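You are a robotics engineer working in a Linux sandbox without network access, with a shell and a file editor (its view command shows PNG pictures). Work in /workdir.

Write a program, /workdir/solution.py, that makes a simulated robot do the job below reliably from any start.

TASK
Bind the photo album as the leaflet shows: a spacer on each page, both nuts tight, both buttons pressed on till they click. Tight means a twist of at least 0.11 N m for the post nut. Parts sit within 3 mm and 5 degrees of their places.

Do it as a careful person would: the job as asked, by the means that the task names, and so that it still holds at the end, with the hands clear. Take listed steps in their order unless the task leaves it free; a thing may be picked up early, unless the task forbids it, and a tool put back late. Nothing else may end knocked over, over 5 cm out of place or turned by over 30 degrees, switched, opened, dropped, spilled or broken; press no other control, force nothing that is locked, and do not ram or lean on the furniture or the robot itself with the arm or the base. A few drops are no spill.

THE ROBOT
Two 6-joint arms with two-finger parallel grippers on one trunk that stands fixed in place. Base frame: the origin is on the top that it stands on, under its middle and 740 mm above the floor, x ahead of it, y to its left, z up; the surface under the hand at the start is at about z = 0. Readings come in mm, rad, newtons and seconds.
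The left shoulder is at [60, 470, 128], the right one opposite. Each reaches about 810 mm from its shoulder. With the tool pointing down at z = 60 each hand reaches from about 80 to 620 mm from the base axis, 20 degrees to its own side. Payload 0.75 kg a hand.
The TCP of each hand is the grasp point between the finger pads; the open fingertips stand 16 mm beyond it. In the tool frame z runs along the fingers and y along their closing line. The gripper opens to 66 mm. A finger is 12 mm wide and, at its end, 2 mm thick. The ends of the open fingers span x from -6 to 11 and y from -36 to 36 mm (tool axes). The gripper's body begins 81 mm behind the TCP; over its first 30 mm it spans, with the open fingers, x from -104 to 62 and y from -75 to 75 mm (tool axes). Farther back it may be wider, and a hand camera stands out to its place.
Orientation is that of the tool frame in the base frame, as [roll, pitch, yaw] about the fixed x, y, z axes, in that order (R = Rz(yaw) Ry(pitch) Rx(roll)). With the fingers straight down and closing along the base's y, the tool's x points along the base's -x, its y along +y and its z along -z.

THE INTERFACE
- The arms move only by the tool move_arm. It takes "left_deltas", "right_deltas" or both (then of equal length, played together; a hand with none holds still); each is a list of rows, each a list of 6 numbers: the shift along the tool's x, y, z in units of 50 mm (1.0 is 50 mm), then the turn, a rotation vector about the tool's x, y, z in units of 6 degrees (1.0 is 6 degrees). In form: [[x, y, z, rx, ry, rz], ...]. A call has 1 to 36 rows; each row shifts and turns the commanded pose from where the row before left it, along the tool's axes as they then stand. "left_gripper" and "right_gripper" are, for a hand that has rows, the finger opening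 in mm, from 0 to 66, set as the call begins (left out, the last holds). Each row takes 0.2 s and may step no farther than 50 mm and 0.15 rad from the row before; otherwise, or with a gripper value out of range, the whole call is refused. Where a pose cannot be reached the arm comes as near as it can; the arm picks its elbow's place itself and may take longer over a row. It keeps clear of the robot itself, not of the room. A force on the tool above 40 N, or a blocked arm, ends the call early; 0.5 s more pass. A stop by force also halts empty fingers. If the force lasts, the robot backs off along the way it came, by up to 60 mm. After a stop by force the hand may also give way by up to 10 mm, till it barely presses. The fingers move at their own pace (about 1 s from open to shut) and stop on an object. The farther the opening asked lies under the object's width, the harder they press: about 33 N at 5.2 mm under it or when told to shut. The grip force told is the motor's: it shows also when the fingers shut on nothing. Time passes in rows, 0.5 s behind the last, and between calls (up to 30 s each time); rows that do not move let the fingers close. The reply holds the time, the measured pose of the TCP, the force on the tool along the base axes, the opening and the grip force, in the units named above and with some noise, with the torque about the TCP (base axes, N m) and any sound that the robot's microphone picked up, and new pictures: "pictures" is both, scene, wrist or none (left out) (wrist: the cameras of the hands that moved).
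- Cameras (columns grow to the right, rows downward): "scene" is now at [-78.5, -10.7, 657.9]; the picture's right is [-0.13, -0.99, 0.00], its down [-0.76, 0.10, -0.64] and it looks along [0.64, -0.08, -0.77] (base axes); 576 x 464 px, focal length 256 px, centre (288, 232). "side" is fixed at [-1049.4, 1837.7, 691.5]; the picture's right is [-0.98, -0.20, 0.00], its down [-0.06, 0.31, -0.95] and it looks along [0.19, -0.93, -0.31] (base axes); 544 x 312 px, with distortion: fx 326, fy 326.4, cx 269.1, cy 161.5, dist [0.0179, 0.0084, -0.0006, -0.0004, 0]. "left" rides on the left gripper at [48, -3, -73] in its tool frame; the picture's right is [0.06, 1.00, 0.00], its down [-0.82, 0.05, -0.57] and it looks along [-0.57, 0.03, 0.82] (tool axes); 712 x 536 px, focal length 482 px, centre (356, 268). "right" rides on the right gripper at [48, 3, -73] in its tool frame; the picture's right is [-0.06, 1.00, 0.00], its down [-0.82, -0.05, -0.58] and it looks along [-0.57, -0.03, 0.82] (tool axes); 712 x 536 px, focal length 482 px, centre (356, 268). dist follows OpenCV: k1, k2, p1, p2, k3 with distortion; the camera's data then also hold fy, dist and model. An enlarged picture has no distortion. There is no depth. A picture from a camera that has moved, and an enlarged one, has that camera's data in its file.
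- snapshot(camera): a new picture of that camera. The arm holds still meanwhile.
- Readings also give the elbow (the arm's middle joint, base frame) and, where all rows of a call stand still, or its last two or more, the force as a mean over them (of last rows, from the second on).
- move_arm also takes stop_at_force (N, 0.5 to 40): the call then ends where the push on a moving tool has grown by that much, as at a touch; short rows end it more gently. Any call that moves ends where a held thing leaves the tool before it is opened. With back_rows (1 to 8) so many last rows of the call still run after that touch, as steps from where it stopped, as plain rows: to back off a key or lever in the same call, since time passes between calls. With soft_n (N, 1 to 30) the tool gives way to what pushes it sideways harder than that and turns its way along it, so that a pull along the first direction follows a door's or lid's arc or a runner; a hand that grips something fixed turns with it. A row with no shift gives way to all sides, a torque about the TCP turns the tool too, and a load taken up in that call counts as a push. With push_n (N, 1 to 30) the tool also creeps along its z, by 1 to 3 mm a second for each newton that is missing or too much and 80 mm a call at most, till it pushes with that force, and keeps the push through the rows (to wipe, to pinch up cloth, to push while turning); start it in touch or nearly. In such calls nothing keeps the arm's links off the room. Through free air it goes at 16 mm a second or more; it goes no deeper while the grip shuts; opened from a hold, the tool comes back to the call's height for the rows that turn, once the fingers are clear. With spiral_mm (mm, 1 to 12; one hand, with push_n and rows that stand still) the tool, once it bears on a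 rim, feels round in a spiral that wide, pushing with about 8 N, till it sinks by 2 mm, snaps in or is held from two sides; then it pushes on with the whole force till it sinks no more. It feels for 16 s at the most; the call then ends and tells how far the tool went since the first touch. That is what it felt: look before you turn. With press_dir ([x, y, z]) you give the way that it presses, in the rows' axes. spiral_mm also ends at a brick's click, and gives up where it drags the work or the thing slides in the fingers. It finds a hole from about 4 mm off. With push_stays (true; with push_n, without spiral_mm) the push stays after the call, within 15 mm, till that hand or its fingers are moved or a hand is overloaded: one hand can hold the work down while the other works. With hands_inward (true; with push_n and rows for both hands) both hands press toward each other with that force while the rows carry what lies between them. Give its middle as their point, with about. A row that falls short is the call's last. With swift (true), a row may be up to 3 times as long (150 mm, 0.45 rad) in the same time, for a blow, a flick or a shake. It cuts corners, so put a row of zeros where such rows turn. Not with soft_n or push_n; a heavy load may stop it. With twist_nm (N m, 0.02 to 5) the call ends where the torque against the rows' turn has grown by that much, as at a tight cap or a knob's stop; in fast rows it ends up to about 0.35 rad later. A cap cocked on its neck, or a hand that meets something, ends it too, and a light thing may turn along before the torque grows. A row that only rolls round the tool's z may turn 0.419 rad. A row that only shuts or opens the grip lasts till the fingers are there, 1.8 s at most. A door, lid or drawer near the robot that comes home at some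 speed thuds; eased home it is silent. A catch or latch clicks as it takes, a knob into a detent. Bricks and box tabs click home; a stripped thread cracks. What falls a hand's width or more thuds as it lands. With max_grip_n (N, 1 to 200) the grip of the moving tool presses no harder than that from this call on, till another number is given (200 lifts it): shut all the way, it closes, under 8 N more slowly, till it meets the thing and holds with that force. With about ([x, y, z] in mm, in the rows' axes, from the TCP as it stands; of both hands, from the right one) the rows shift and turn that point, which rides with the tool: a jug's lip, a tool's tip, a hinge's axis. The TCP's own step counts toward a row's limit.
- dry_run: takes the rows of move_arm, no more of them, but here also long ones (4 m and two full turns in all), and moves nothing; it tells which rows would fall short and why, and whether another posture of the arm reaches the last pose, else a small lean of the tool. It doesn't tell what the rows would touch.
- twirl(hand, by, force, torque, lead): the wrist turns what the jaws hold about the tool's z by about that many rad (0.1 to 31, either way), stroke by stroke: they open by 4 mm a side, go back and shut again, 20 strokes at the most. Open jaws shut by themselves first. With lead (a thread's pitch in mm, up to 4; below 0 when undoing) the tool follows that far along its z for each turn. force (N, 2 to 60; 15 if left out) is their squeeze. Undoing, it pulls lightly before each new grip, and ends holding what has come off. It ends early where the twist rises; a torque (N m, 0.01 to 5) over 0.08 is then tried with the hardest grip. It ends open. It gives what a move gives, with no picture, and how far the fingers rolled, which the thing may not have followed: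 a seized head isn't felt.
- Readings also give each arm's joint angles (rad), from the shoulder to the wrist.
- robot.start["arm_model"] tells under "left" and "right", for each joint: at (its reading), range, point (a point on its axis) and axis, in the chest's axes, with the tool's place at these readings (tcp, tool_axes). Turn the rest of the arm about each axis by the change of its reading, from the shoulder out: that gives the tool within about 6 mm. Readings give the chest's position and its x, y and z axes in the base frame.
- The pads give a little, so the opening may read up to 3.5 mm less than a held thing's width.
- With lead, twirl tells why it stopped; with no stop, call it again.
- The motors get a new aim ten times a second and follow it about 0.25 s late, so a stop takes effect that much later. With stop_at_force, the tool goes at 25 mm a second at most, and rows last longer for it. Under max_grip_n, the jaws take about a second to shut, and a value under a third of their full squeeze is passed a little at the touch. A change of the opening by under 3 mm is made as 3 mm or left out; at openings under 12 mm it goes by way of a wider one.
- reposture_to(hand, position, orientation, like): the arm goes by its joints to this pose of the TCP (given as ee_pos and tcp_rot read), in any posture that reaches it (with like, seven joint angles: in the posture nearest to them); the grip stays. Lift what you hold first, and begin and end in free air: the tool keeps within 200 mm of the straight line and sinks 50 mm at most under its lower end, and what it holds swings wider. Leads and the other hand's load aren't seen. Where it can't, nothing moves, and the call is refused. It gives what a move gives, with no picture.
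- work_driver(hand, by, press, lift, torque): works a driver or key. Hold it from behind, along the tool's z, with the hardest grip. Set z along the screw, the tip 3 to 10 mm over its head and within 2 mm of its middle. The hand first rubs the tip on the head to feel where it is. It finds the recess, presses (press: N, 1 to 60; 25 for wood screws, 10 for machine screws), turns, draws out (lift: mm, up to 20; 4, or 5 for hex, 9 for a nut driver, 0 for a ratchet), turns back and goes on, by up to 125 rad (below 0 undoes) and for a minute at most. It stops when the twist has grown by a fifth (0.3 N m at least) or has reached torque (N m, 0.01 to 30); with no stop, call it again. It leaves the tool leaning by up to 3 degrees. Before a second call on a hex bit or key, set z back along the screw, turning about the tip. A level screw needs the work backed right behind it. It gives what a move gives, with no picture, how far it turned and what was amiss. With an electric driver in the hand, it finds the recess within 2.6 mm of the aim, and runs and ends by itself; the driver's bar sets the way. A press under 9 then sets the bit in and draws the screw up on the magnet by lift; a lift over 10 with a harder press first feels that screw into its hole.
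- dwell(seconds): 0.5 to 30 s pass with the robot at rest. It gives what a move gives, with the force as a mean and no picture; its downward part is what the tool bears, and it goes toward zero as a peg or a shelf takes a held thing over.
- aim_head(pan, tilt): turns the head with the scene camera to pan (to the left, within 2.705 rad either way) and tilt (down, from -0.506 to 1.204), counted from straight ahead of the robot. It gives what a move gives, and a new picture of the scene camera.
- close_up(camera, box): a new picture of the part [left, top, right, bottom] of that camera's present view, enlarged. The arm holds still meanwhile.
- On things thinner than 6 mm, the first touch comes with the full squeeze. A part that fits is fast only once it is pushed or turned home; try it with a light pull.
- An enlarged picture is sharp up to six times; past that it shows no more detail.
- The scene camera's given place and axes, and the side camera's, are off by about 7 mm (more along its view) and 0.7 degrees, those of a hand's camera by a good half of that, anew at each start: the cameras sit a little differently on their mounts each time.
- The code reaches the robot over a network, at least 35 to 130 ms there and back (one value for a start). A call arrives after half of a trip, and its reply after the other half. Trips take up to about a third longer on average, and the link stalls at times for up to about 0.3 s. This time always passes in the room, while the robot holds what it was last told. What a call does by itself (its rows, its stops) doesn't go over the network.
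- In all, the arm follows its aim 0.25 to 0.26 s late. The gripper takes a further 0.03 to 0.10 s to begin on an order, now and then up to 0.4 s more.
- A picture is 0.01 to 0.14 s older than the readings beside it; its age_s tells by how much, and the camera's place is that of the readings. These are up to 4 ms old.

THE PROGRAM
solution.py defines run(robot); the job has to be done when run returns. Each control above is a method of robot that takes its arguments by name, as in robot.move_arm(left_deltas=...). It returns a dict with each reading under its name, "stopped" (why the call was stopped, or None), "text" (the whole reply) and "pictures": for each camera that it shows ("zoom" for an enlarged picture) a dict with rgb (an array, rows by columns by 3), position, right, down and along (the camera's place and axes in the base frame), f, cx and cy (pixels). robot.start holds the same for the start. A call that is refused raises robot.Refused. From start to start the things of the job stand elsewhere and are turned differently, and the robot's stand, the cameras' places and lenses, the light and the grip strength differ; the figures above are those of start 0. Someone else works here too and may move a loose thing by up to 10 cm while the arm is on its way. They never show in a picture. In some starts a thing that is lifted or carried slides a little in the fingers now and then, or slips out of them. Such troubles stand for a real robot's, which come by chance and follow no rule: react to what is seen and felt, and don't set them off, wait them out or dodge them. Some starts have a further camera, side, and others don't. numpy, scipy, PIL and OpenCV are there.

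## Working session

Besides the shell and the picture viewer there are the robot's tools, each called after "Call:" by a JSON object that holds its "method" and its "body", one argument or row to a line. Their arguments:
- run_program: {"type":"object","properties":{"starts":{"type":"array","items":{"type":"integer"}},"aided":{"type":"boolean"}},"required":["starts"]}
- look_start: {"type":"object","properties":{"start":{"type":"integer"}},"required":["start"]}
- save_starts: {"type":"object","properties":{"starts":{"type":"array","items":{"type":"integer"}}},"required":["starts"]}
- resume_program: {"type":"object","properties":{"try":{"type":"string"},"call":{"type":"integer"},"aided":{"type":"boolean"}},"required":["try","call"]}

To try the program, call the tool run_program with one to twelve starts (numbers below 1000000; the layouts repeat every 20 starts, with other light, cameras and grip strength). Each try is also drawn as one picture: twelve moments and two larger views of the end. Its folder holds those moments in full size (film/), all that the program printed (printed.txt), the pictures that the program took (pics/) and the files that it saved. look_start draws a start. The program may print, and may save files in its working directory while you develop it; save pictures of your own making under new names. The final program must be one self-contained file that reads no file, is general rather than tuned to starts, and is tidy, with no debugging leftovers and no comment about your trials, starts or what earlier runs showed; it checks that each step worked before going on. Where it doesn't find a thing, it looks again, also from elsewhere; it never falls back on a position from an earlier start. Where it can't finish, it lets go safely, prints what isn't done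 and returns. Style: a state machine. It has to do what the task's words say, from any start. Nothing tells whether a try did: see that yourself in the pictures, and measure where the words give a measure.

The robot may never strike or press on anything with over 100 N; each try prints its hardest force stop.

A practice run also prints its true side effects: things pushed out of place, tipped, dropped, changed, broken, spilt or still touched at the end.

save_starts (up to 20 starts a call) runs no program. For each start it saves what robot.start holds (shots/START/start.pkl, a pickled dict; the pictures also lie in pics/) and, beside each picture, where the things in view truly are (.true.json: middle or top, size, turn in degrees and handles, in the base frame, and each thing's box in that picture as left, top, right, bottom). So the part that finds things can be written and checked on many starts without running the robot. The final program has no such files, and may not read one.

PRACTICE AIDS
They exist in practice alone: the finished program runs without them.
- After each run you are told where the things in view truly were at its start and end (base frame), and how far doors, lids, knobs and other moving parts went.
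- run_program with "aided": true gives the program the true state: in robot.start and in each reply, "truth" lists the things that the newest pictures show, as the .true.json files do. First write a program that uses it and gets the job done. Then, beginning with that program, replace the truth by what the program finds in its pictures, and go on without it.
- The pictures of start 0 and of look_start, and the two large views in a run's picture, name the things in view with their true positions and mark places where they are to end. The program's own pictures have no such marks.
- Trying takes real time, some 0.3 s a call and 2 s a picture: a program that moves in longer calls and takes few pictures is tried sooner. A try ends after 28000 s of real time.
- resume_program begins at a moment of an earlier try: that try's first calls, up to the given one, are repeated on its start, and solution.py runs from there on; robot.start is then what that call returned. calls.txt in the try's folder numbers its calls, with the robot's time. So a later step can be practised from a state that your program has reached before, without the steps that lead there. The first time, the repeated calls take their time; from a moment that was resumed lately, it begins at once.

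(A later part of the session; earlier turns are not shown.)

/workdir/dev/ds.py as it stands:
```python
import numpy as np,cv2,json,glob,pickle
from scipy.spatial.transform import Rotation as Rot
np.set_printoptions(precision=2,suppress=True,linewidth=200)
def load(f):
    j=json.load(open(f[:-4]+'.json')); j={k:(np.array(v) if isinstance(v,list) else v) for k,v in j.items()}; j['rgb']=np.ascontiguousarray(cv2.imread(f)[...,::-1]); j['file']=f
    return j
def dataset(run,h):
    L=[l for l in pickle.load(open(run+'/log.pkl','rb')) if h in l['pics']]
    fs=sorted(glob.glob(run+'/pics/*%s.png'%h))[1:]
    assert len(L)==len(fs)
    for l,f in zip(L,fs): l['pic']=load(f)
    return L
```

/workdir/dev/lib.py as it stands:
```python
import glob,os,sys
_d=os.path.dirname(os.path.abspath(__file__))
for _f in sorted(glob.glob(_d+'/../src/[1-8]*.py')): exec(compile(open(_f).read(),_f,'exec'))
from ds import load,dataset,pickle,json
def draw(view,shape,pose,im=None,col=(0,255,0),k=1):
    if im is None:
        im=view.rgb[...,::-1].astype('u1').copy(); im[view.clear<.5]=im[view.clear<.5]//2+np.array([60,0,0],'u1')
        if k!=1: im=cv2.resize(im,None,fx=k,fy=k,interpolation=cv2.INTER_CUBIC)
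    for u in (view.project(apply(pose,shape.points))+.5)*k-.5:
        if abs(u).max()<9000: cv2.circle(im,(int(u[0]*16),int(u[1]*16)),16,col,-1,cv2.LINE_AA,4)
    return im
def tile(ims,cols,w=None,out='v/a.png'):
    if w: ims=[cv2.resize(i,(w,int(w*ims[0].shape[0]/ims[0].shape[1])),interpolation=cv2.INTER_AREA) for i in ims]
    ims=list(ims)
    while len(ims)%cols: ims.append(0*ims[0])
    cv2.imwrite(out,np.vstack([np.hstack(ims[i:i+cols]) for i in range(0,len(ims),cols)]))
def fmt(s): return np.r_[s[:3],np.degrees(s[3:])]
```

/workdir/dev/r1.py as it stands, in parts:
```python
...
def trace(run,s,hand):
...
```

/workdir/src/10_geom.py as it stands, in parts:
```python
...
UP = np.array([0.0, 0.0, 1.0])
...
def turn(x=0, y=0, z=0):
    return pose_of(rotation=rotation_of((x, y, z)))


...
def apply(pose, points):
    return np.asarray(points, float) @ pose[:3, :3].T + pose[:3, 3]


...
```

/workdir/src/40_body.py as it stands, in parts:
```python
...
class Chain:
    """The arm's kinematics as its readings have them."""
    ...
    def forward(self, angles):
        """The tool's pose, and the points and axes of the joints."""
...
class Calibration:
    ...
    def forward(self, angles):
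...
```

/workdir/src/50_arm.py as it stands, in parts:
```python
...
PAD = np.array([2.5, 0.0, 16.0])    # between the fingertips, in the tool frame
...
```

```bash
cd /workdir && export OMP_NUM_THREADS=1 && cat > dev/r3.py <<'E'
from r1 import *
np.set_printoptions(precision=2,suppress=True,linewidth=220)
def torques(run,s,hand):
    st=pickle.load(open('shots/%d/start.pkl'%(s if s<36 else s%20),'rb')); ch=Chain(st,hand)
    T=[t for t in trace(run,s,hand) if t['q'] is not None and t['qc'] is not None]
    for t in T:
        pose,points,axes=ch.forward(t['q'])
        J=np.r_[np.cross(axes,pose[:3,3]-points).T/1000,axes.T]
        t['J']=J; t['tau']=-J.T@np.r_[t['r'][hand+'_wrist_force'],t['r'][hand+'_wrist_torque']]
    return T
if __name__=='__main__':
    run,s,hand,a,b=sys.argv[1],int(sys.argv[2]),sys.argv[3],int(sys.argv[4]),int(sys.argv[5]); T=torques(run,s,hand)
    for p,t in zip(T,T[1:]):
        if a<=t['i']<=b:
            print(t['i'],'%2d'%t['rows'],'dq',np.round(1e3*(t['q']-p['q']),0),'lag',np.round(1e3*(t['qc']-t['q']),0),'tau',t['tau'],'z %.1f'%t['pose'][2,3])
E
python3 dev/r3.py 023 11 left 74 135
```

```text
74  2 dq [ -3.   8.  18. -13. -29.  -1.] lag [ -0.   9.  -1. -28.  10.  28.] tau [-0.1   0.8   0.96 -0.03  0.17  0.03] z 50.2
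75  2 dq [ -2.  15.   9. -11. -22.  17.] lag [  2.   8.   2. -20.   8.  19.] tau [0.16 1.04 1.31 0.19 0.24 0.07] z 43.6
76  2 dq [  0.  13.   7.  12. -14.   0.] lag [  2.   7.   3. -18.   0.  11.] tau [-0.16  0.79  0.91 -0.11  0.16 -0.05] z 37.7
77  1 dq [ -1.   7.   6.   7. -17. -12.] lag [  3.   9.   0. -23.   6.  18.] tau [ 0.05  0.76  0.91  0.05  0.14 -0.03] z 34.2
78  1 dq [  1.   7.   3.   1. -10.   0.] lag [  2.   9.   1. -28.   5.  19.] tau [ 0.01  0.67  0.73 -0.01  0.1  -0.05] z 31.5
79  1 dq [ -0.   7.   4. -14. -11.   9.] lag [  3.   9.   1. -20.   5.  13.] tau [-0.04  0.94  1.18  0.06  0.27  0.06] z 28.5
80  4 dq [-1.  0.  0. -1. -3. -0.] lag [  3.   9.   0. -20.   8.  13.] tau [0.22 1.47 1.3  0.15 0.26 0.01] z 28.3
81  5 dq [  2. -45. -29.  13.  85.  -8.] lag [  6. -10. -15. -18.   5.  10.] tau [ 0.12 -1.36 -1.1   0.09  0.01  0.03] z 49.0
82  4 dq [   1. -111. -100.    0.  204.   -3.] lag [  6.  -5. -21. -24.  12.  15.] tau [-0.21 -1.28 -1.55 -0.22 -0.23 -0.03] z 109.2
83 14 dq [  686.   925. -1409.   -23.   490.  -853.] lag [ -1.  15. -27.  -2.   9.  -9.] tau [ 0.22 -1.93 -3.46 -0.05 -2.9  -0.1 ] z 103.4
84  3 dq [ -7.   3.  43.  15. -58. -19.] lag [ -6. -13.   7.   3.  -5.  -6.] tau [ 0.16  1.81  3.13  0.11  2.46 -0.11] z 89.0
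85  2 dq [ -0.  -3.  45.   6. -35.   1.] lag [ -6. -23.  10.   6.  -4.   2.] tau [-0.61  0.69  3.24 -0.06  3.15  0.1 ] z 77.0
86  1 dq [ -1.  -4.  16.  10. -16.  -1.] lag [ -5. -20.   5.  -0.   1.   8.] tau [-0.34  1.11  3.62  0.01  3.27  0.07] z 74.2
87  1 dq [ -0.  -6.  21.  -2. -16.   7.] lag [ -5. -15.  -4.  -4.   7.   6.] tau [-0.03  0.58  3.04  0.03  2.89  0.08] z 71.4
88  1 dq [ 1. -0.  2. -6. -0.  3.] lag [ -6. -13.   0.   0.  -1.   4.] tau [ 0.21 -0.4   0.57  0.05  0.86  0.06] z 70.9
89  1 dq [-0.  1. -3.  3. -2.  1.] lag [ -5. -11.   7.   1.  -7.   2.] tau [-0.01  0.81  1.79  0.06  1.43  0.01] z 71.2
90  1 dq [ -0.  -1.   6.   0. -10.   0.] lag [ -5. -10.  12.   3.  -7.   1.] tau [0.13 1.31 2.4  0.18 1.79 0.07] z 70.3
91  1 dq [ -1.  -4.  11.   2. -10.   1.] lag [-4. -8. 15.  3. -9. -2.] tau [-0.51  2.76  3.13 -0.04  1.76  0.02] z 69.2
92  1 dq [-1.  0.  9.  4. -9. -2.] lag [ -3. -10.  21.   3. -11.  -2.] tau [-0.06  1.58  2.34  0.02  1.56 -0.02] z 66.6
93  2 dq [ 0. -0.  1. -0. -1.  0.] lag [ -3. -10.  20.   3. -10.  -3.] tau [ 0.15  1.53  2.46  0.1   1.72 -0.04] z 66.3
94  2 dq [ -0.  -2. -12.   3.  37.   2.] lag [ -3. -14. -12.  -0.   1.  -5.] tau [ 0.05 -2.11 -1.65 -0.01 -0.51 -0.02] z 70.8
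95  1 dq [ -0.   1. -25.   0.  27.  -1.] lag [ -2. -16. -11.  -1.   0.  -5.] tau [-0.14 -2.06 -1.96 -0.14 -0.89 -0.08] z 77.8
96  3 dq [  6.  -2. -53. -24.  30.  -8.] lag [ 2.  5. -8.  2. -2. -6.] tau [ 0.56 -0.61 -1.5   0.18 -1.36 -0.09] z 95.0
97  2 dq [  0.   0.  14.   7. -23.  -1.] lag [ 2. -0. 10.  4. -6. -2.] tau [ 0.48  1.74  2.02  0.24  1.18 -0.04] z 90.6
98  2 dq [ -0.   2.  28.   1. -24.   1.] lag [  2.  -9.  19.   4. -11.  -1.] tau [ 0.15  1.9   2.36  0.13  1.46 -0.07] z 80.9
99  1 dq [ -0.  -1.  30.   0. -23.  -1.] lag [  2. -12.  11.   5.  -7.   2.] tau [ 0.38  1.32  2.78  0.15  2.17 -0.04] z 72.4
100  1 dq [ -0.   0.  22.   4. -22.   0.] lag [  2. -12.  -3.   2.   6.   3.] tau [-0.27  1.09  2.98 -0.01  2.5   0.05] z 65.6
101  1 dq [ 0.  0.  5. -0. -8.  1.] lag [  2. -10.  -3.   0.   7.   3.] tau [-0.    1.37  3.09  0.14  2.45  0.09] z 63.9
102  1 dq [ 0. -0.  0. -1.  1.  0.] lag [ 2. -8.  5. -1. -4.  4.] tau [0.28 0.42 1.   0.15 0.78 0.06] z 63.9
103  1 dq [-0. -0.  2.  1. -7. -2.] lag [ 2. -6.  9. -4. -4.  8.] tau [0.25 1.78 2.49 0.09 1.56 0.03] z 63.6
104  1 dq [  0.   0.   9.  -0. -10.   1.] lag [ 2. -7. 11. -7. -5. 10.] tau [-0.46  1.32  2.42 -0.08  1.74  0.  ] z 60.6
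105  2 dq [-0. -0.  1. -0. -1. -0.] lag [ 2. -7. 10. -7. -4. 10.] tau [-0.13  0.93  1.36 -0.    0.87  0.05] z 60.4
106  2 dq [  1.   1.  10.  -6. -15.   7.] lag [  1.  -4.  17.  -2. -10.   6.] tau [0.31 1.67 2.   0.13 1.13 0.08] z 56.9
107  2 dq [  1.  -1.  18.  -2. -21.   2.] lag [ 1. -1. 16.  3. -7.  3.] tau [0.15 1.9  2.18 0.08 1.19 0.05] z 52.2
108  1 dq [ -0.   1.  16.   2. -16.  -0.] lag [ 1. -2. 12.  5. -5.  1.] tau [0.1  1.54 1.85 0.17 1.   0.09] z 46.9
109  1 dq [ 2.  0.  8.  0. -9.  2.] lag [-1. -0. 11.  7. -5. -3.] tau [0.25 1.51 1.8  0.24 0.98 0.12] z 44.5
110  1 dq [ 0.  1.  7. -0. -8.  0.] lag [-1.  1. 10.  6. -5. -5.] tau [-0.01  1.28  1.59  0.01  0.86 -0.1 ] z 42.0
111  3 dq [  0.  -3. -50.   4.  89.  -7.] lag [ -1. -22.  -9.   3.   0.  -2.] tau [ 0.56 -2.22 -1.48  0.18 -0.3  -0.01] z 58.1
112  1 dq [ -0.  -4. -18.   0.  22.  -1.] lag [ -1. -21. -11.   3.   2.  -2.] tau [-0.21 -2.25 -1.26 -0.06 -0.02 -0.03] z 65.8
113  1 dq [  1.   0. -30.   0.  30.   0.] lag [ -1. -24.  -3.   3.  -4.  -3.] tau [ 0.54 -2.6  -1.59  0.24 -0.2  -0.  ] z 74.7
114  4 dq [-22. -74. -17.   9.  62. -26.] lag [ -3. -12. -22.  -2.  11.  -5.] tau [ 0.19 -1.72 -0.56  0.05  0.44 -0.08] z 120.7
115 11 dq [-186. -908. 1376.    4. -471. -213.] lag [-4.  0. -3. -9.  7.  2.] tau [-0.23 -0.01  1.92 -0.17  1.21 -0.07] z 108.9
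116  4 dq [  25.  122.   64.  -11. -158.   32.] lag [ 2. 12.  1. -6.  2.  6.] tau [ 0.04  0.42  0.35  0.06 -0.07  0.04] z 57.2
117  2 dq [ -0.  14.   9.  -0. -30.   1.] lag [  2.  12.   4. -12.   6.  16.] tau [-0.25  0.99  1.52 -0.15  0.42 -0.02] z 51.0
118  2 dq [  1.  11.  17.  -9. -29.  15.] lag [ 1. 14.  1. -8.  8.  8.] tau [0.02 1.14 1.51 0.06 0.34 0.04] z 43.8
119  2 dq [ -0.  14.   7.  -1. -21.   1.] lag [ 2. 13.  4. -6.  6.  6.] tau [-0.18  1.11  1.58  0.07  0.4   0.09] z 38.2
120  1 dq [ -0.   7.   8.   1. -13.   1.] lag [ 2. 14.  3. -4.  5.  2.] tau [0.2  0.81 0.99 0.19 0.17 0.04] z 34.3
121  1 dq [ -0.   7.   4.   5. -12.  -5.] lag [ 2. 14.  3. -8.  6.  4.] tau [-0.03  1.09  1.29  0.01  0.19 -0.03] z 31.3
122  1 dq [  1.   7.   4.  -0. -11.  -3.] lag [  2.  14.   3. -11.   6.   8.] tau [ 0.08  0.9   0.96  0.06  0.14 -0.05] z 28.4
123  4 dq [ 3.  1.  2. -7. -1.  8.] lag [-1. 13.  1. -4.  6.  0.] tau [0.02 1.29 1.27 0.05 0.03 0.07] z 27.8
124  6 dq [ -2. -54. -27.   9.  77. -10.] lag [ -9.  -1. -17.  -2.  10.  -2.] tau [-0.43 -1.2  -1.38 -0.36 -0.22 -0.08] z 49.7
125  4 dq [  -9. -109. -111.    2.  229.   -9.] lag [ -3.   1. -18.  -7.   6.   6.] tau [-0.11 -0.96 -1.12 -0.11 -0.11 -0.05] z 109.7
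126  9 dq [  229.   919. -1347.   -20.   441.   246.] lag [ 2.  4. -3. -4. -7.  9.] tau [ 0.42 -2.18 -3.95  0.08 -2.96  0.11] z 102.4
127  3 dq [ -5.  -6.  75.   6. -90.   0.] lag [ -6. -18.   5.   3.   3.  -1.] tau [-0.43  1.19  3.65 -0.04  3.03 -0.07] z 83.2
128  1 dq [  0.  -5.  26.   2. -17.  -8.] lag [ -6. -19.   8.   3.  -3.  -2.] tau [-0.48  0.7   3.35 -0.11  2.95 -0.1 ] z 78.4
129  1 dq [-0.  1.  2.  0. -7.  0.] lag [ -6. -18.  12.   1.  -4.  -3.] tau [-0.58  0.94  3.13 -0.12  2.55 -0.04] z 77.3
130  1 dq [  0.  -1.  11.  -0. -11.   1.] lag [ -6. -17.  10.  -0.  -3.  -5.] tau [-0.29  0.99  3.11 -0.    2.5  -0.05] z 74.2
131  1 dq [-2. -1.  7.  1. -8. -2.] lag [ -4. -15.  11.  -4.  -5.  -4.] tau [ 0.04  1.17  3.09  0.05  2.39 -0.07] z 72.7
132  1 dq [  0.  -2.  12.  -1. -13.   1.] lag [ -4. -12.   6.  -1.  -1.  -6.] tau [-0.1   0.63  2.22 -0.    1.8  -0.04] z 70.1
133  1 dq [ 0. -0.  2. -0. -5. -5.] lag [ -4. -10.  11.   2.  -5.  -4.] tau [ 0.02  0.69  2.31  0.01  1.84 -0.08] z 69.7
134  1 dq [ -0.   1.   9.  -0. -10.   0.] lag [ -4. -10.  11.   4.  -5.  -4.] tau [-0.05  1.25  2.5   0.03  1.73 -0.04] z 66.6
135  1 dq [ -0.  -1.  11.   3. -11.   0.] lag [-4. -8.  8.  3. -3. -3.] tau [-0.21  0.42  1.72  0.01  1.45 -0.03] z 63.8
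```

```bash
cd /workdir && export OMP_NUM_THREADS=1 && cat > dev/r4.py <<'E'
from r3 import *
rows=[]
for s in (0,3,8,11,15,17,101,106):
  st=pickle.load(open('shots/%d/start.pkl'%(s if s<36 else s%20),'rb'))
  for hand in ('left','right'):
    ch=Chain(st,hand); T=torques('023',s,hand)
    for t in T:
        pose,points,axes=ch.forward(t['q']); t['points']=points; t['axes']=axes
        t['F']=np.array(t['r'][hand+'_wrist_force']); t['T']=np.array(t['r'][hand+'_wrist_torque']); t['s']=s; t['hand']=hand
        t['text']=t['r']['text']; t['stopped']=t['r']['stopped']; t['width']=t['r'][hand+'_gripper_width']; t['sq']=t['r'][hand+'_gripper_force']; t['clock']=t['r']['clock']; del t['r']
    rows.append(T)
pickle.dump(rows,open('dev/T023.pkl','wb'))
E
python3 dev/r4.py; cat > dev/r5.py <<'E'
from lib import *
np.set_printoptions(precision=2,suppress=True,linewidth=220)
R=pickle.load(open('dev/T023.pkl','rb'))
# free, steady moves: print mean force/torque in arm-plane axes by joint directions and reach
from collections import defaultdict
G=defaultdict(list)
for T in R:
    for p,t in zip(T,T[1:]):
        dq=1e3*(t['q']-p['q'])
        if t['pose'][2,3]<80 or abs(dq[[1,2,4]]).min()<8 or t['pose'][2,2]>-0.99 or t['stopped']: continue
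        foot=t['points'][0]; out=t['pose'][:3,3]-foot; r=np.hypot(*out[:2]); o=np.r_[out[:2]/r,0]; c=np.cross(UP,o)
        w=apply(t['pose'],(0,0,-200))
        tw=-np.cross(t['axes'],w-t['points'])@t['F']/1000
        G[(tuple(np.sign(dq[[1,2,4]]).astype(int)),int(r//100))].append(np.r_[t['F']@o,t['F'][2],t['T']@c,tw[1:3],t['tau'][[1,2,4]]])
for k in sorted(G):
    if len(G[k])>5: print(k,len(G[k]),np.mean(G[k],0),np.std(G[k],0))
E
python3 dev/r5.py | sed 's/np.int64//g'
```

```text
(((-1), (-1), (1)), 1) 11 [-0.02 -3.52 -0.05 -0.5  -1.01 -0.46 -0.97  0.04] [0.5  0.59 0.02 0.14 0.17 0.14 0.22 0.08]
(((-1), (-1), (1)), 2) 46 [-0.15 -3.61 -0.05 -0.91 -1.01 -0.9  -0.99  0.02] [0.49 0.57 0.02 0.18 0.17 0.17 0.24 0.09]
(((-1), (-1), (1)), 3) 56 [-0.11 -3.69 -0.05 -1.25 -1.03 -1.22 -1.    0.03] [0.65 0.66 0.03 0.27 0.2  0.26 0.28 0.12]
(((-1), (-1), (1)), 4) 64 [ 0.43 -3.69 -0.06 -1.81 -1.05 -1.66 -0.91  0.14] [1.14 0.81 0.04 0.33 0.25 0.34 0.41 0.2 ]
(((-1), (-1), (1)), 5) 55 [ 0.88 -3.32 -0.05 -1.92 -1.   -1.69 -0.77  0.22] [2.49 1.25 0.05 0.37 0.34 0.63 0.77 0.47]
(((-1), (1), (-1)), 2) 82 [ 4.65  1.28  0.   -0.74  0.74  0.19  1.67  0.93] [1.02 0.98 0.07 0.32 0.18 0.18 0.27 0.2 ]
(((-1), (1), (-1)), 3) 27 [ 6.5   0.03  0.06 -1.11  0.81  0.12  2.05  1.24] [1.05 0.52 0.04 0.2  0.18 0.15 0.35 0.2 ]
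(((-1), (1), (-1)), 4) 38 [ 7.11 -0.61  0.05 -1.6   0.31 -0.23  1.68  1.37] [4.59 1.41 0.07 0.77 0.6  0.63 1.38 0.86]
(((-1), (1), (-1)), 5) 38 [11.83  0.12  0.06 -1.89  0.23  0.42  2.53  2.31] [6.45 1.16 0.06 0.73 0.44 0.68 1.55 1.26]
(((-1), (1), (1)), 2) 18 [ 4.59  1.63 -0.06 -0.82  0.65  0.16  1.63  0.98] [0.75 0.48 0.04 0.17 0.12 0.11 0.25 0.16]
(((-1), (1), (1)), 4) 14 [ 9.27  0.71 -0.06 -1.73  0.42  0.19  2.33  1.91] [1.61 0.85 0.04 0.33 0.24 0.34 0.49 0.3 ]
(((-1), (1), (1)), 5) 9 [11.74  0.36 -0.06 -2.02  0.22  0.39  2.63  2.41] [2.43 1.08 0.04 0.2  0.27 0.41 0.63 0.48]
(((1), (-1), (-1)), 3) 8 [-5.61 -0.76  0.07  0.7  -0.92 -0.49 -2.1  -1.19] [0.9  0.51 0.03 0.25 0.18 0.18 0.33 0.18]
(((1), (-1), (-1)), 4) 12 [-7.87 -1.53 -0.03  0.95 -0.75 -0.59 -2.3  -1.55] [1.74 1.03 0.05 0.18 0.3  0.37 0.61 0.33]
(((1), (-1), (-1)), 5) 13 [-8.75 -0.58  0.07  1.18 -0.48 -0.63 -2.3  -1.82] [4.14 1.3  0.05 0.88 0.48 0.82 1.14 0.84]
(((1), (-1), (1)), 1) 9 [-2.78 -2.87 -0.06  0.14 -1.07 -0.39 -1.6  -0.53] [0.62 0.36 0.05 0.11 0.11 0.05 0.17 0.12]
(((1), (-1), (1)), 2) 8 [-4.45 -1.97 -0.08  0.34 -1.04 -0.46 -1.84 -0.8 ] [0.96 0.59 0.02 0.18 0.12 0.1  0.27 0.18]
(((1), (-1), (1)), 3) 10 [-6.22 -1.2  -0.06  0.67 -1.06 -0.51 -2.24 -1.18] [0.45 0.3  0.03 0.13 0.13 0.12 0.2  0.09]
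(((1), (-1), (1)), 4) 44 [-8.44 -1.79 -0.06  0.89 -0.86 -0.74 -2.49 -1.63] [1.26 1.07 0.04 0.28 0.27 0.27 0.42 0.24]
(((1), (-1), (1)), 5) 132 [-11.51  -2.12  -0.04   0.95  -0.72  -1.31  -2.97  -2.26] [2.63 0.86 0.04 0.3  0.28 0.49 0.6  0.52]
(((1), (1), (-1)), 2) 20 [ 0.09  2.17  0.07  0.55  0.59  0.49  0.54 -0.06] [1.47 1.12 0.04 0.18 0.47 0.31 0.72 0.26]
(((1), (1), (-1)), 3) 8 [0.65 2.45 0.07 0.67 0.75 0.74 0.81 0.06] [0.84 0.48 0.03 0.14 0.2  0.19 0.36 0.17]
(((1), (1), (-1)), 4) 24 [-0.17  1.65  0.06  0.83  0.48  0.74  0.39 -0.09] [3.18 1.25 0.05 0.29 0.51 0.63 1.1  0.6 ]
(((1), (1), (-1)), 5) 33 [-0.19  1.8   0.05  0.99  0.55  0.9   0.47 -0.09] [2.94 1.07 0.05 0.29 0.38 0.55 0.91 0.56]
```

```bash
cd /workdir && export OMP_NUM_THREADS=1 && cat > dev/r6.py <<'E'
from lib import *
np.set_printoptions(precision=2,suppress=True,linewidth=220)
R=pickle.load(open('dev/T023.pkl','rb'))
D_=[]
for T in R:
    for pp,p,t in zip(T,T[1:],T[2:]):
        if t['stopped'] or p['stopped'] or 'push_n' in t['k'] or 'push_n' in p['k'] or t['pose'][2,2]>-0.98: continue
        dq=1e3*(t['q']-p['q']); dc=1e3*(t['qc']-p['qc']); dp=1e3*(p['q']-pp['q'])
        if abs(dc).max()>130 or abs(dc).max()<3 or t['rows']>4: continue
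        foot=t['points'][0]; r=np.hypot(*(t['pose'][:2,3]-foot[:2]))
        def tw(t): return -np.cross(t['axes'],apply(t['pose'],(0,0,-200))-t['points'])@t['F']/1000
        tau=tw(p); tau[3:]=-p['axes'][3:]@p['T']; tn=tw(t); tn[3:]=-t['axes'][3:]@t['T']
        D_.append(np.r_[dq,dc,dp,tau,tn,r,t['F'][2],p['F'][2],t['s']])
D_=np.array(D_); dq,dc,dp,tau,tn=(D_[:,6*i:6*i+6] for i in range(5)); r,fz,fzp,s=D_[:,30:].T
def reg(X,y,name):
    X=np.c_[np.array(X).T,np.ones(len(y))]; c=np.linalg.lstsq(X,y,rcond=None)[0]; print('  ',name,len(y),c,'res %.2f of %.2f'%(np.std(y-X@c),np.std(y)))
for j in range(6):
  for lo,hi in ((100,480),(480,700)):
    m=(abs(dq[:,j])>3)&(r>lo)&(r<hi)&(fz<4.5); y=(dc-dq)[m,j]; w=np.sign(dq[m,j]); print('joint',j,lo)
    if m.sum()<10: continue
    reg([w,np.clip(dp[m,j]/3,-1,1)],y,'dir')
    reg([w,tau[m,j]],y,'tau')
    reg([w,tau[m,j],np.clip(dp[m,j]/3,-1,1)],y,'both')
E
python3 dev/r6.py
```

```text
joint 0 100
   dir 172 [-0.5  -2.57 -0.1 ] res 7.36 of 7.70
   tau 172 [  0.53 -12.67   0.14] res 6.85 of 7.70
   both 172 [  0.92 -11.63  -1.5    0.07] res 6.77 of 7.70
joint 0 480
   dir 244 [ 0.81 -5.33 -0.34] res 5.02 of 5.78
   tau 244 [ 1.05 -4.01 -1.23] res 5.61 of 5.78
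   both 244 [ 1.13 -2.4  -5.05 -0.38] res 4.96 of 5.78
joint 1 100
   dir 819 [ 9.2  -8.74 -1.1 ] res 5.07 of 6.78
   tau 819 [ 6.23 -5.47 -2.6 ] res 4.91 of 6.78
   both 819 [ 8.46 -3.62 -4.82 -1.61] res 4.63 of 6.78
joint 1 480
   dir 1066 [  8.49 -10.99  -1.71] res 8.14 of 11.72
   tau 1066 [ 9.02 -6.27 -3.11] res 6.45 of 11.72
   both 1066 [ 9.75 -4.96 -4.25 -2.88] res 6.05 of 11.72
joint 2 100
   dir 651 [ 5.76 -6.77  0.07] res 6.17 of 7.32
   tau 651 [ 7.33 -9.19 -0.28] res 5.56 of 7.32
   both 651 [ 7.48 -8.   -1.52 -0.05] res 5.53 of 7.32
joint 2 480
   dir 2094 [ 6.07 -6.44 -1.  ] res 8.95 of 10.38
   tau 2094 [ 6.85 -7.98 -1.22] res 8.45 of 10.38
   both 2094 [ 7.39 -6.17 -2.83 -1.03] res 8.30 of 10.38
joint 3 100
   dir 431 [-0.99 -1.39 -0.11] res 7.00 of 7.14
   tau 431 [ -0.92 -37.02   0.19] res 6.81 of 7.14
   both 431 [ -0.84 -34.15  -0.65   0.01] res 6.80 of 7.14
joint 3 480
   dir 825 [-0.59 -2.08  0.52] res 3.98 of 4.27
   tau 825 [ -0.24 -33.99   0.67] res 3.82 of 4.27
   both 825 [ -0.3  -27.36  -0.97   0.7 ] res 3.78 of 4.27
joint 4 100
   dir 901 [ 2.77 -2.76 -0.35] res 4.98 of 5.21
   tau 901 [  2.07 -23.82  -0.14] res 4.99 of 5.21
   both 901 [  2.7  -13.87  -1.77  -0.47] res 4.95 of 5.21
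joint 4 480
   dir 2554 [ 3.09 -2.77  0.56] res 5.29 of 5.82
   tau 2554 [  2.98 -32.78   0.43] res 5.11 of 5.82
   both 2554 [  3.21 -26.96  -0.85   0.4 ] res 5.09 of 5.82
joint 5 100
   dir 470 [-0.98 -1.52 -0.07] res 7.88 of 8.08
   tau 470 [ -0.63 -31.45  -0.23] res 7.77 of 8.08
   both 470 [ -0.66 -34.04   0.28  -0.27] res 7.77 of 8.08
joint 5 480
   dir 692 [-0.08 -3.65 -0.82] res 5.42 of 6.03
   tau 692 [  1.38 -56.08  -0.76] res 5.12 of 6.03
   both 692 [  1.32 -44.78  -1.6   -0.77] res 5.04 of 6.03
```

```bash
cd /workdir && export OMP_NUM_THREADS=1 && cat > dev/r7.py <<'E'
from lib import *
np.set_printoptions(precision=2,suppress=True,linewidth=220)
R=pickle.load(open('dev/T023.pkl','rb'))
D_=[]
for T in R:
    for pp,p,t in zip(T,T[1:],T[2:]):
        if t['stopped'] or p['stopped'] or 'push_n' in t['k'] or 'push_n' in p['k'] or t['pose'][2,2]>-0.98: continue
        dq=1e3*(t['q']-p['q']); dc=1e3*(t['qc']-p['qc']); dp=1e3*(p['q']-pp['q'])
        if abs(dc).max()>130 or abs(dc).max()<3 or t['rows']>4: continue
        foot=t['points'][0]; o=t['pose'][:2,3]-foot[:2]; r=np.hypot(*o); M=turn(z=np.arctan2(o[1],o[0]))[:3,:3]
        def tw(t): return -np.cross(t['axes'],apply(t['pose'],(0,0,-200))-t['points'])@t['F']/1000
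        tau=tw(p); tau[3:]=-p['axes'][3:]@p['T']
        da=(apply(t['pose'],PAD)-apply(p['pose'],PAD))@M; dcm=(apply(t['cmd'],PAD)-apply(p['cmd'],PAD))@M; dprev=(p['pose'][:3,3]-pp['pose'][:3,3])@M
        D_.append(np.r_[dq,dc,dp,tau,da,dcm,dprev,r,t['F'][2],p['F'][2],t['s'],t['rows'],t['pose'][2,3],t['hand']=='left'])
D_=np.array(D_); dq,dc,dp,tau=(D_[:,6*i:6*i+6] for i in range(4)); da,dcm,dprev=(D_[:,24+3*i:27+3*i] for i in range(3)); r,fz,fzp,s,rows,z,left=D_[:,33:].T
def reg(X,y,name):
    X=np.c_[np.array(X).T,np.ones(len(y))]; c=np.linalg.lstsq(X,y,rcond=None)[0]; print('  ',name,len(y),c,'res %.2f of %.2f'%(np.std(y-X@c),np.std(y)))
e=da-dcm
for nm,m0 in (('album',r>500),('table',r<480)):
  print(nm)
  m=m0&(dcm[:,2]<-2)&(dp[:,2]>3)&(dp[:,4]<-3)&(fz<3.5)&(rows==1)&(z>67*(nm=='album'))
  print('steady1',m.sum(),e[m].mean(0),e[m].std(0))
  reg([dcm[m,0],dc[m,1],tau[m,1]],e[m,0],'r'); reg([dcm[m,1],np.sign(dc[m,3]),tau[m,3]],e[m,1],'a'); reg([dcm[m,0],dcm[m,2]],e[m,2],'z')
  m=m0&(dcm[:,2]<-2)&(dp[:,2]>3)&(dp[:,4]<-3)&(fz<3.5)&(rows==2)&(z>67*(nm=='album'))
  print('steady2',m.sum(),e[m].mean(0),e[m].std(0))
  m=m0&(dcm[:,2]>4)&(dp[:,2]>-1)&(abs(dcm[:,:2]).max(1)<.3)
  print('down->up',m.sum(),e[m].mean(0),e[m].std(0)); reg([tau[m,1],tau[m,2],tau[m,4]],e[m,0],'r');reg([tau[m,1],tau[m,2],tau[m,4]],e[m,2],'z')
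  m=m0&(dcm[:,2]<-2)&(dp[:,2]<-3)&(fz<3.5)
  print('up->down',m.sum(),e[m].mean(0),e[m].std(0)); reg([tau[m,1],tau[m,2],tau[m,4],dcm[m,0]],e[m,0],'r');reg([tau[m,1],tau[m,2],tau[m,4],dcm[m,0]],e[m,2],'z')
  print('   fz steady down',np.percentile(fz[m0&(dcm[:,2]<-2)&(da[:,2]<-2)&(z>70*(nm=='album'))],[1,10,50,90,99,100]))
E
python3 dev/r7.py
```

```text
album
steady1 571 [0.02 0.02 0.3 ] [0.6  0.6  1.94]
   r 571 [0.11 0.   0.01 0.06] res 0.59 of 0.60
   a 571 [-0.23  0.01 -0.84  0.03] res 0.57 of 0.60
   z 571 [ 2.04 -0.14  0.64] res 1.40 of 1.94
steady2 161 [-0.12  0.13 -0.6 ] [0.86 0.68 2.59]
down->up 9 [ -5.39   0.04 -16.69] [0.7  0.52 3.57]
   r 9 [-0.78  1.26 -1.34 -5.96] res 0.52 of 0.70
   z 9 [ -6.23  10.89  26.4  -19.55] res 1.39 of 3.57
up->down 311 [1.85 0.1  2.3 ] [1.53 1.35 4.25]
   r 311 [ 0.13 -1.16 -3.84 -0.28  1.24] res 1.21 of 1.53
   z 311 [-1.64 -2.11 -9.96  0.35  1.56] res 3.53 of 4.25
   fz steady down [-1.91 -0.3   1.6   2.8   6.6   8.2 ]
table
steady1 244 [0.04 0.05 0.04] [0.51 0.5  0.64]
   r 244 [-0.06  0.02 -0.19  0.03] res 0.50 of 0.51
   a 244 [-0.11  0.01 -0.88  0.04] res 0.49 of 0.50
   z 244 [ 0.02 -0.11 -0.32] res 0.64 of 0.64
steady2 235 [-0.58 -0.03 -0.41] [1.9  0.78 1.4 ]
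down->up 0 [nan nan nan] [nan nan nan]
   r 0 [0. 0. 0. 0.] res nan of nan
   z 0 [0. 0. 0. 0.] res nan of nan
up->down 65 [0.91 0.14 0.71] [1.53 1.07 1.65]
   r 65 [-0.95  0.5   0.65 -0.25  2.86] res 1.10 of 1.53
   z 65 [-1.69  1.16  6.89 -0.24  4.04] res 1.09 of 1.65
   fz steady down [-0.74  0.7   2.5   3.3   4.68 11.2 ]/workdir/dev/r7.py:27: RuntimeWarning: Mean of empty slice.
  print('down->up',m.sum(),e[m].mean(0),e[m].std(0)); reg([tau[m,1],tau[m,2],tau[m,4]],e[m,0],'r');reg([tau[m,1],tau[m,2],tau[m,4]],e[m,2],'z')
numpy/_core/_methods.py:136: RuntimeWarning: invalid value encountered in divide
  ret = um.true_divide(
numpy/_core/_methods.py:222: RuntimeWarning: Degrees of freedom <= 0 for slice
  ret = _var(a, axis=axis, dtype=dtype, out=out, ddof=ddof,
numpy/_core/_methods.py:180: RuntimeWarning: invalid value encountered in divide
  arrmean = um.true_divide(arrmean, div, out=arrmean,
numpy/_core/_methods.py:211: RuntimeWarning: invalid value encountered in divide
  ret = um.true_divide(
numpy/_core/_methods.py:214: RuntimeWarning: invalid value encountered in scalar divide
  ret = ret.dtype.type(ret / rcount)
```

```bash
cd /workdir && export OMP_NUM_THREADS=1 && cat > dev/r8.py <<'E'
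from lib import *
np.set_printoptions(precision=1,suppress=True,linewidth=220)
R=pickle.load(open('dev/T023.pkl','rb')); s,hand,a,b=int(sys.argv[1]),sys.argv[2],int(sys.argv[3]),int(sys.argv[4])
T=[T for T in R if T[0]['s']==s and T[0]['hand']==hand][0]
for p,t in zip(T,T[1:]):
    if a<=t['i']<=b:
        foot=t['points'][0]; o=t['pose'][:2,3]-foot[:2]; r=np.hypot(*o); M=turn(z=np.arctan2(o[1],o[0]))[:3,:3]
        da=(apply(t['pose'],PAD)-apply(p['pose'],PAD))@M; dcm=(apply(t['cmd'],PAD)-apply(p['cmd'],PAD))@M
        print(t['i'],t['rows'],'dcmd',dcm,'da',da,'cmd-act',(t['cmd'][:3,3]-t['pose'][:3,3])@M,'r %.1f z %.1f'%(r,t['pose'][2,3]),'dc',1e3*(t['qc']-p['qc'])[[1,2,4]],'dq',1e3*(t['q']-p['q'])[[1,2,4]],'q',t['q'][[1,2,4]]*57.3,t['F'][2])
E
python3 dev/r8.py 0 left 459 486
```

```text
459 4 dcmd [ 8.6 21.2 57.8] da [ 8.6 21.4 57.1] cmd-act [ 7.6  2.2 52.1] r 369.3 z 105.8 dc [ -40.2 -149.1  180.9] dq [ -69.6 -118.5  181.9] q [  5.6 107.1  66.3] -4.9
460 9 dcmd [ 215.4 -162.3   28.8] da [ 216.3 -158.3   35.4] cmd-act [ 5.1  1.5 45.4] r 547.8 z 140.8 dc [  708.9 -1193.3   467. ] dq [  593.8 -1035.8   413.9] q [39.6 47.8 90. ] -3.1
461 8 dcmd [  4.5  10.9 -55.9] da [  6.6  10.4 -55.4] cmd-act [ 2.9  2.  45. ] r 555.5 z 85.7 dc [ 78.2  27.1 -37.5] dq [124.5 -57.6   0.7] q [46.8 44.5 90. ] -2.1
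462 1 dcmd [ 2.9  8.2 -3.3] da [ 3.9  6.9 -1.1] cmd-act [ 2.   3.1 42.7] r 559.1 z 84.5 dc [  5.7   5.  -16.3] dq [  3.9  -0.3 -16.8] q [47.  44.4 89.1] 0.4
463 1 dcmd [-0.3  1.4 -4.3] da [ 0.8  1.8 -2.6] cmd-act [ 1.   2.7 41. ] r 559.9 z 81.9 dc [-10.3  35.  -25.7] dq [ 4.5  1.2 -5.6] q [47.3 44.5 88.8] 2.1
464 1 dcmd [-0.9 -0.2 -3.6] da [ -0.4   1.  -11.3] cmd-act [ 0.5  1.5 48.7] r 559.4 z 70.6 dc [-12.4  35.5 -24.1] dq [ -0.3  38.7 -38.4] q [47.2 46.7 86.6] 3.0
465 1 dcmd [-0.9 -1.  -3.4] da [-0.   0.1 -0.1] cmd-act [-0.3  0.4 45.4] r 559.3 z 70.5 dc [ -9.5  28.6 -19.6] dq [-10.5  20.1 -18. ] q [46.6 47.9 85.5] 5.6
466 1 dcmd [-0.9 -1.1 -3.4] da [-0.1 -0.  -0. ] cmd-act [-1.1 -0.6 42. ] r 559.1 z 70.5 dc [ -8.3  26.3 -18.3] dq [-4.7  9.  -7.8] q [46.4 48.4 85.1] 6.7
467 2 dcmd [0. 0. 0.] da [-0.1  0.1  0. ] cmd-act [-1.  -0.7 42. ] r 559.1 z 70.5 dc [0. 0. 0.] dq [-0.5  0.9 -0.4] q [46.3 48.4 85.1] 5.3
468 2 dcmd [-3.1  2.3 15.5] da [-5.7 -0.7  1.2] cmd-act [ 1.2  2.2 56.4] r 553.8 z 71.7 dc [-13.6 -26.6  39. ] dq [-1.3 -2.  28.7] q [46.3 48.3 86.7] -1.2
469 1 dcmd [-1.5  1.1  7.8] da [-3.  0.  6.] cmd-act [ 2.6  3.3 58.1] r 550.9 z 77.7 dc [ -5.3 -16.1  20.9] dq [-12.8   3.5  13.9] q [45.5 48.5 87.5] -2.1
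470 3 dcmd [5.2 1.4 4.6] da [ 5.3  1.8 19. ] cmd-act [ 2.9  2.9 43.7] r 556.1 z 96.8 dc [  81.9 -173.3  104.3] dq [  22.6 -108.7   79.2] q [46.8 42.3 92. ] -3.4
471 2 dcmd [ 1.6 -3.2 -7.1] da [ 2.2 -1.7 -4.4] cmd-act [ 2.3  1.4 41.1] r 558.2 z 92.4 dc [ -0.8  24.6 -25. ] dq [  6.5   1.7 -13.6] q [47.2 42.4 91.3] 0.4
472 2 dcmd [ 0.4 -1.5 -7.1] da [ 3.1 -1.  -4.9] cmd-act [-0.3  0.9 38.9] r 561.2 z 87.5 dc [ -8.5  40.  -31.5] dq [ 10.8  -4.3 -13. ] q [47.8 42.2 90.5] 3.0
473 2 dcmd [-1.2 -0.2 -6.7] da [ -2.2  -0.6 -11.1] cmd-act [ 0.6  1.3 43.2] r 559.1 z 76.4 dc [-18.8  58.4 -39.6] dq [ -3.4  43.2 -32.8] q [47.6 44.6 88.6] 1.5
474 1 dcmd [-0.9  1.  -3.1] da [-0.9  0.8 -5.4] cmd-act [ 0.6  1.4 45.6] r 558.2 z 71.0 dc [ -9.6  28.9 -19.1] dq [  1.8  14.9 -11.9] q [47.7 45.5 87.9] 6.1
475 1 dcmd [-0.5  0.2 -3.1] da [ 0.2  0.2 -0.2] cmd-act [ 0.   1.4 42.7] r 558.4 z 70.8 dc [ -5.4  20.6 -15. ] dq [ -6.7  13.3 -12.9] q [47.3 46.2 87.2] 7.4
476 2 dcmd [0. 0. 0.] da [ 0.2  0.  -0.1] cmd-act [-0.1  1.4 42.8] r 558.5 z 70.7 dc [-0.  0. -0.] dq [-2.3  4.7 -5.1] q [47.2 46.5 86.9] 6.1
477 2 dcmd [-3.2  2.3 15.5] da [-4.1  0.1  2.5] cmd-act [ 0.5  3.6 55.8] r 554.7 z 73.2 dc [-12.8 -28.   40. ] dq [-3.1 -2.5 22.7] q [47.  46.4 88.2] 0.1
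478 1 dcmd [-1.6  1.1  7.8] da [-2.1 -0.2  6.9] cmd-act [ 1.   4.9 56.7] r 552.6 z 80.1 dc [ -4.8 -17.2  21.5] dq [-12.   -0.7  14.1] q [46.4 46.3 89. ] -3.6
479 3 dcmd [4.3 2.3 3.2] da [ 2.6  2.5 11.8] cmd-act [ 2.7  4.8 48. ] r 555.0 z 91.9 dc [ 27.3 -62.2  27.1] dq [  0.2 -39.8  29. ] q [46.4 44.  90.7] -2.3
480 2 dcmd [ 2.1 -3.2 -6.9] da [ 3.5 -1.  -0.7] cmd-act [ 1.6  2.7 41.8] r 558.3 z 91.3 dc [ 11.    1.5 -11.6] dq [ -1.6   4.5 -20.8] q [46.3 44.3 89.5] -0.4
481 2 dcmd [ 0.1 -2.  -7.2] da [ 0.9 -0.7 -5.7] cmd-act [ 0.9  1.4 40.3] r 559.2 z 85.6 dc [ -7.   37.  -29.3] dq [  7.2   5.2 -11.5] q [46.7 44.6 88.8] 2.8
482 2 dcmd [-0.5 -1.1 -5.8] da [-0.8  0.  -6.9] cmd-act [ 1.1  0.3 41.5] r 558.5 z 78.7 dc [ -9.5  37.1 -27.2] dq [ -0.7  24.4 -21.6] q [46.6 46.  87.6] 2.8
483 1 dcmd [-0.6 -0.9 -3.3] da [-0.4 -1.7 -3.5] cmd-act [ 0.8  1.  41.7] r 558.1 z 75.2 dc [ -7.4  24.5 -17.3] dq [ 1.4  8.6 -8.1] q [46.7 46.5 87.1] 2.4
484 1 dcmd [-0.4  0.8 -3. ] da [-0.1  0.  -3. ] cmd-act [ 0.5  1.7 41.7] r 558.0 z 72.2 dc [ -5.4  20.6 -15.5] dq [ -1.5  12.7 -13. ] q [46.6 47.2 86.4] 0.9
485 1 dcmd [-0.4  0.8 -3. ] da [ 0.4  1.  -1.7] cmd-act [-0.1  1.5 40.4] r 558.3 z 70.5 dc [ -4.6  19.1 -14.7] dq [ -5.9  17.2 -18.3] q [46.3 48.2 85.3] 8.1
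486 2 dcmd [0. 0. 0.] da [ 0.1 -0.3 -0.1] cmd-act [-0.3  1.8 40.5] r 558.4 z 70.4 dc [-0.  0. -0.] dq [ 0.7 -1.   0.2] q [46.3 48.2 85.3] 7.2
```

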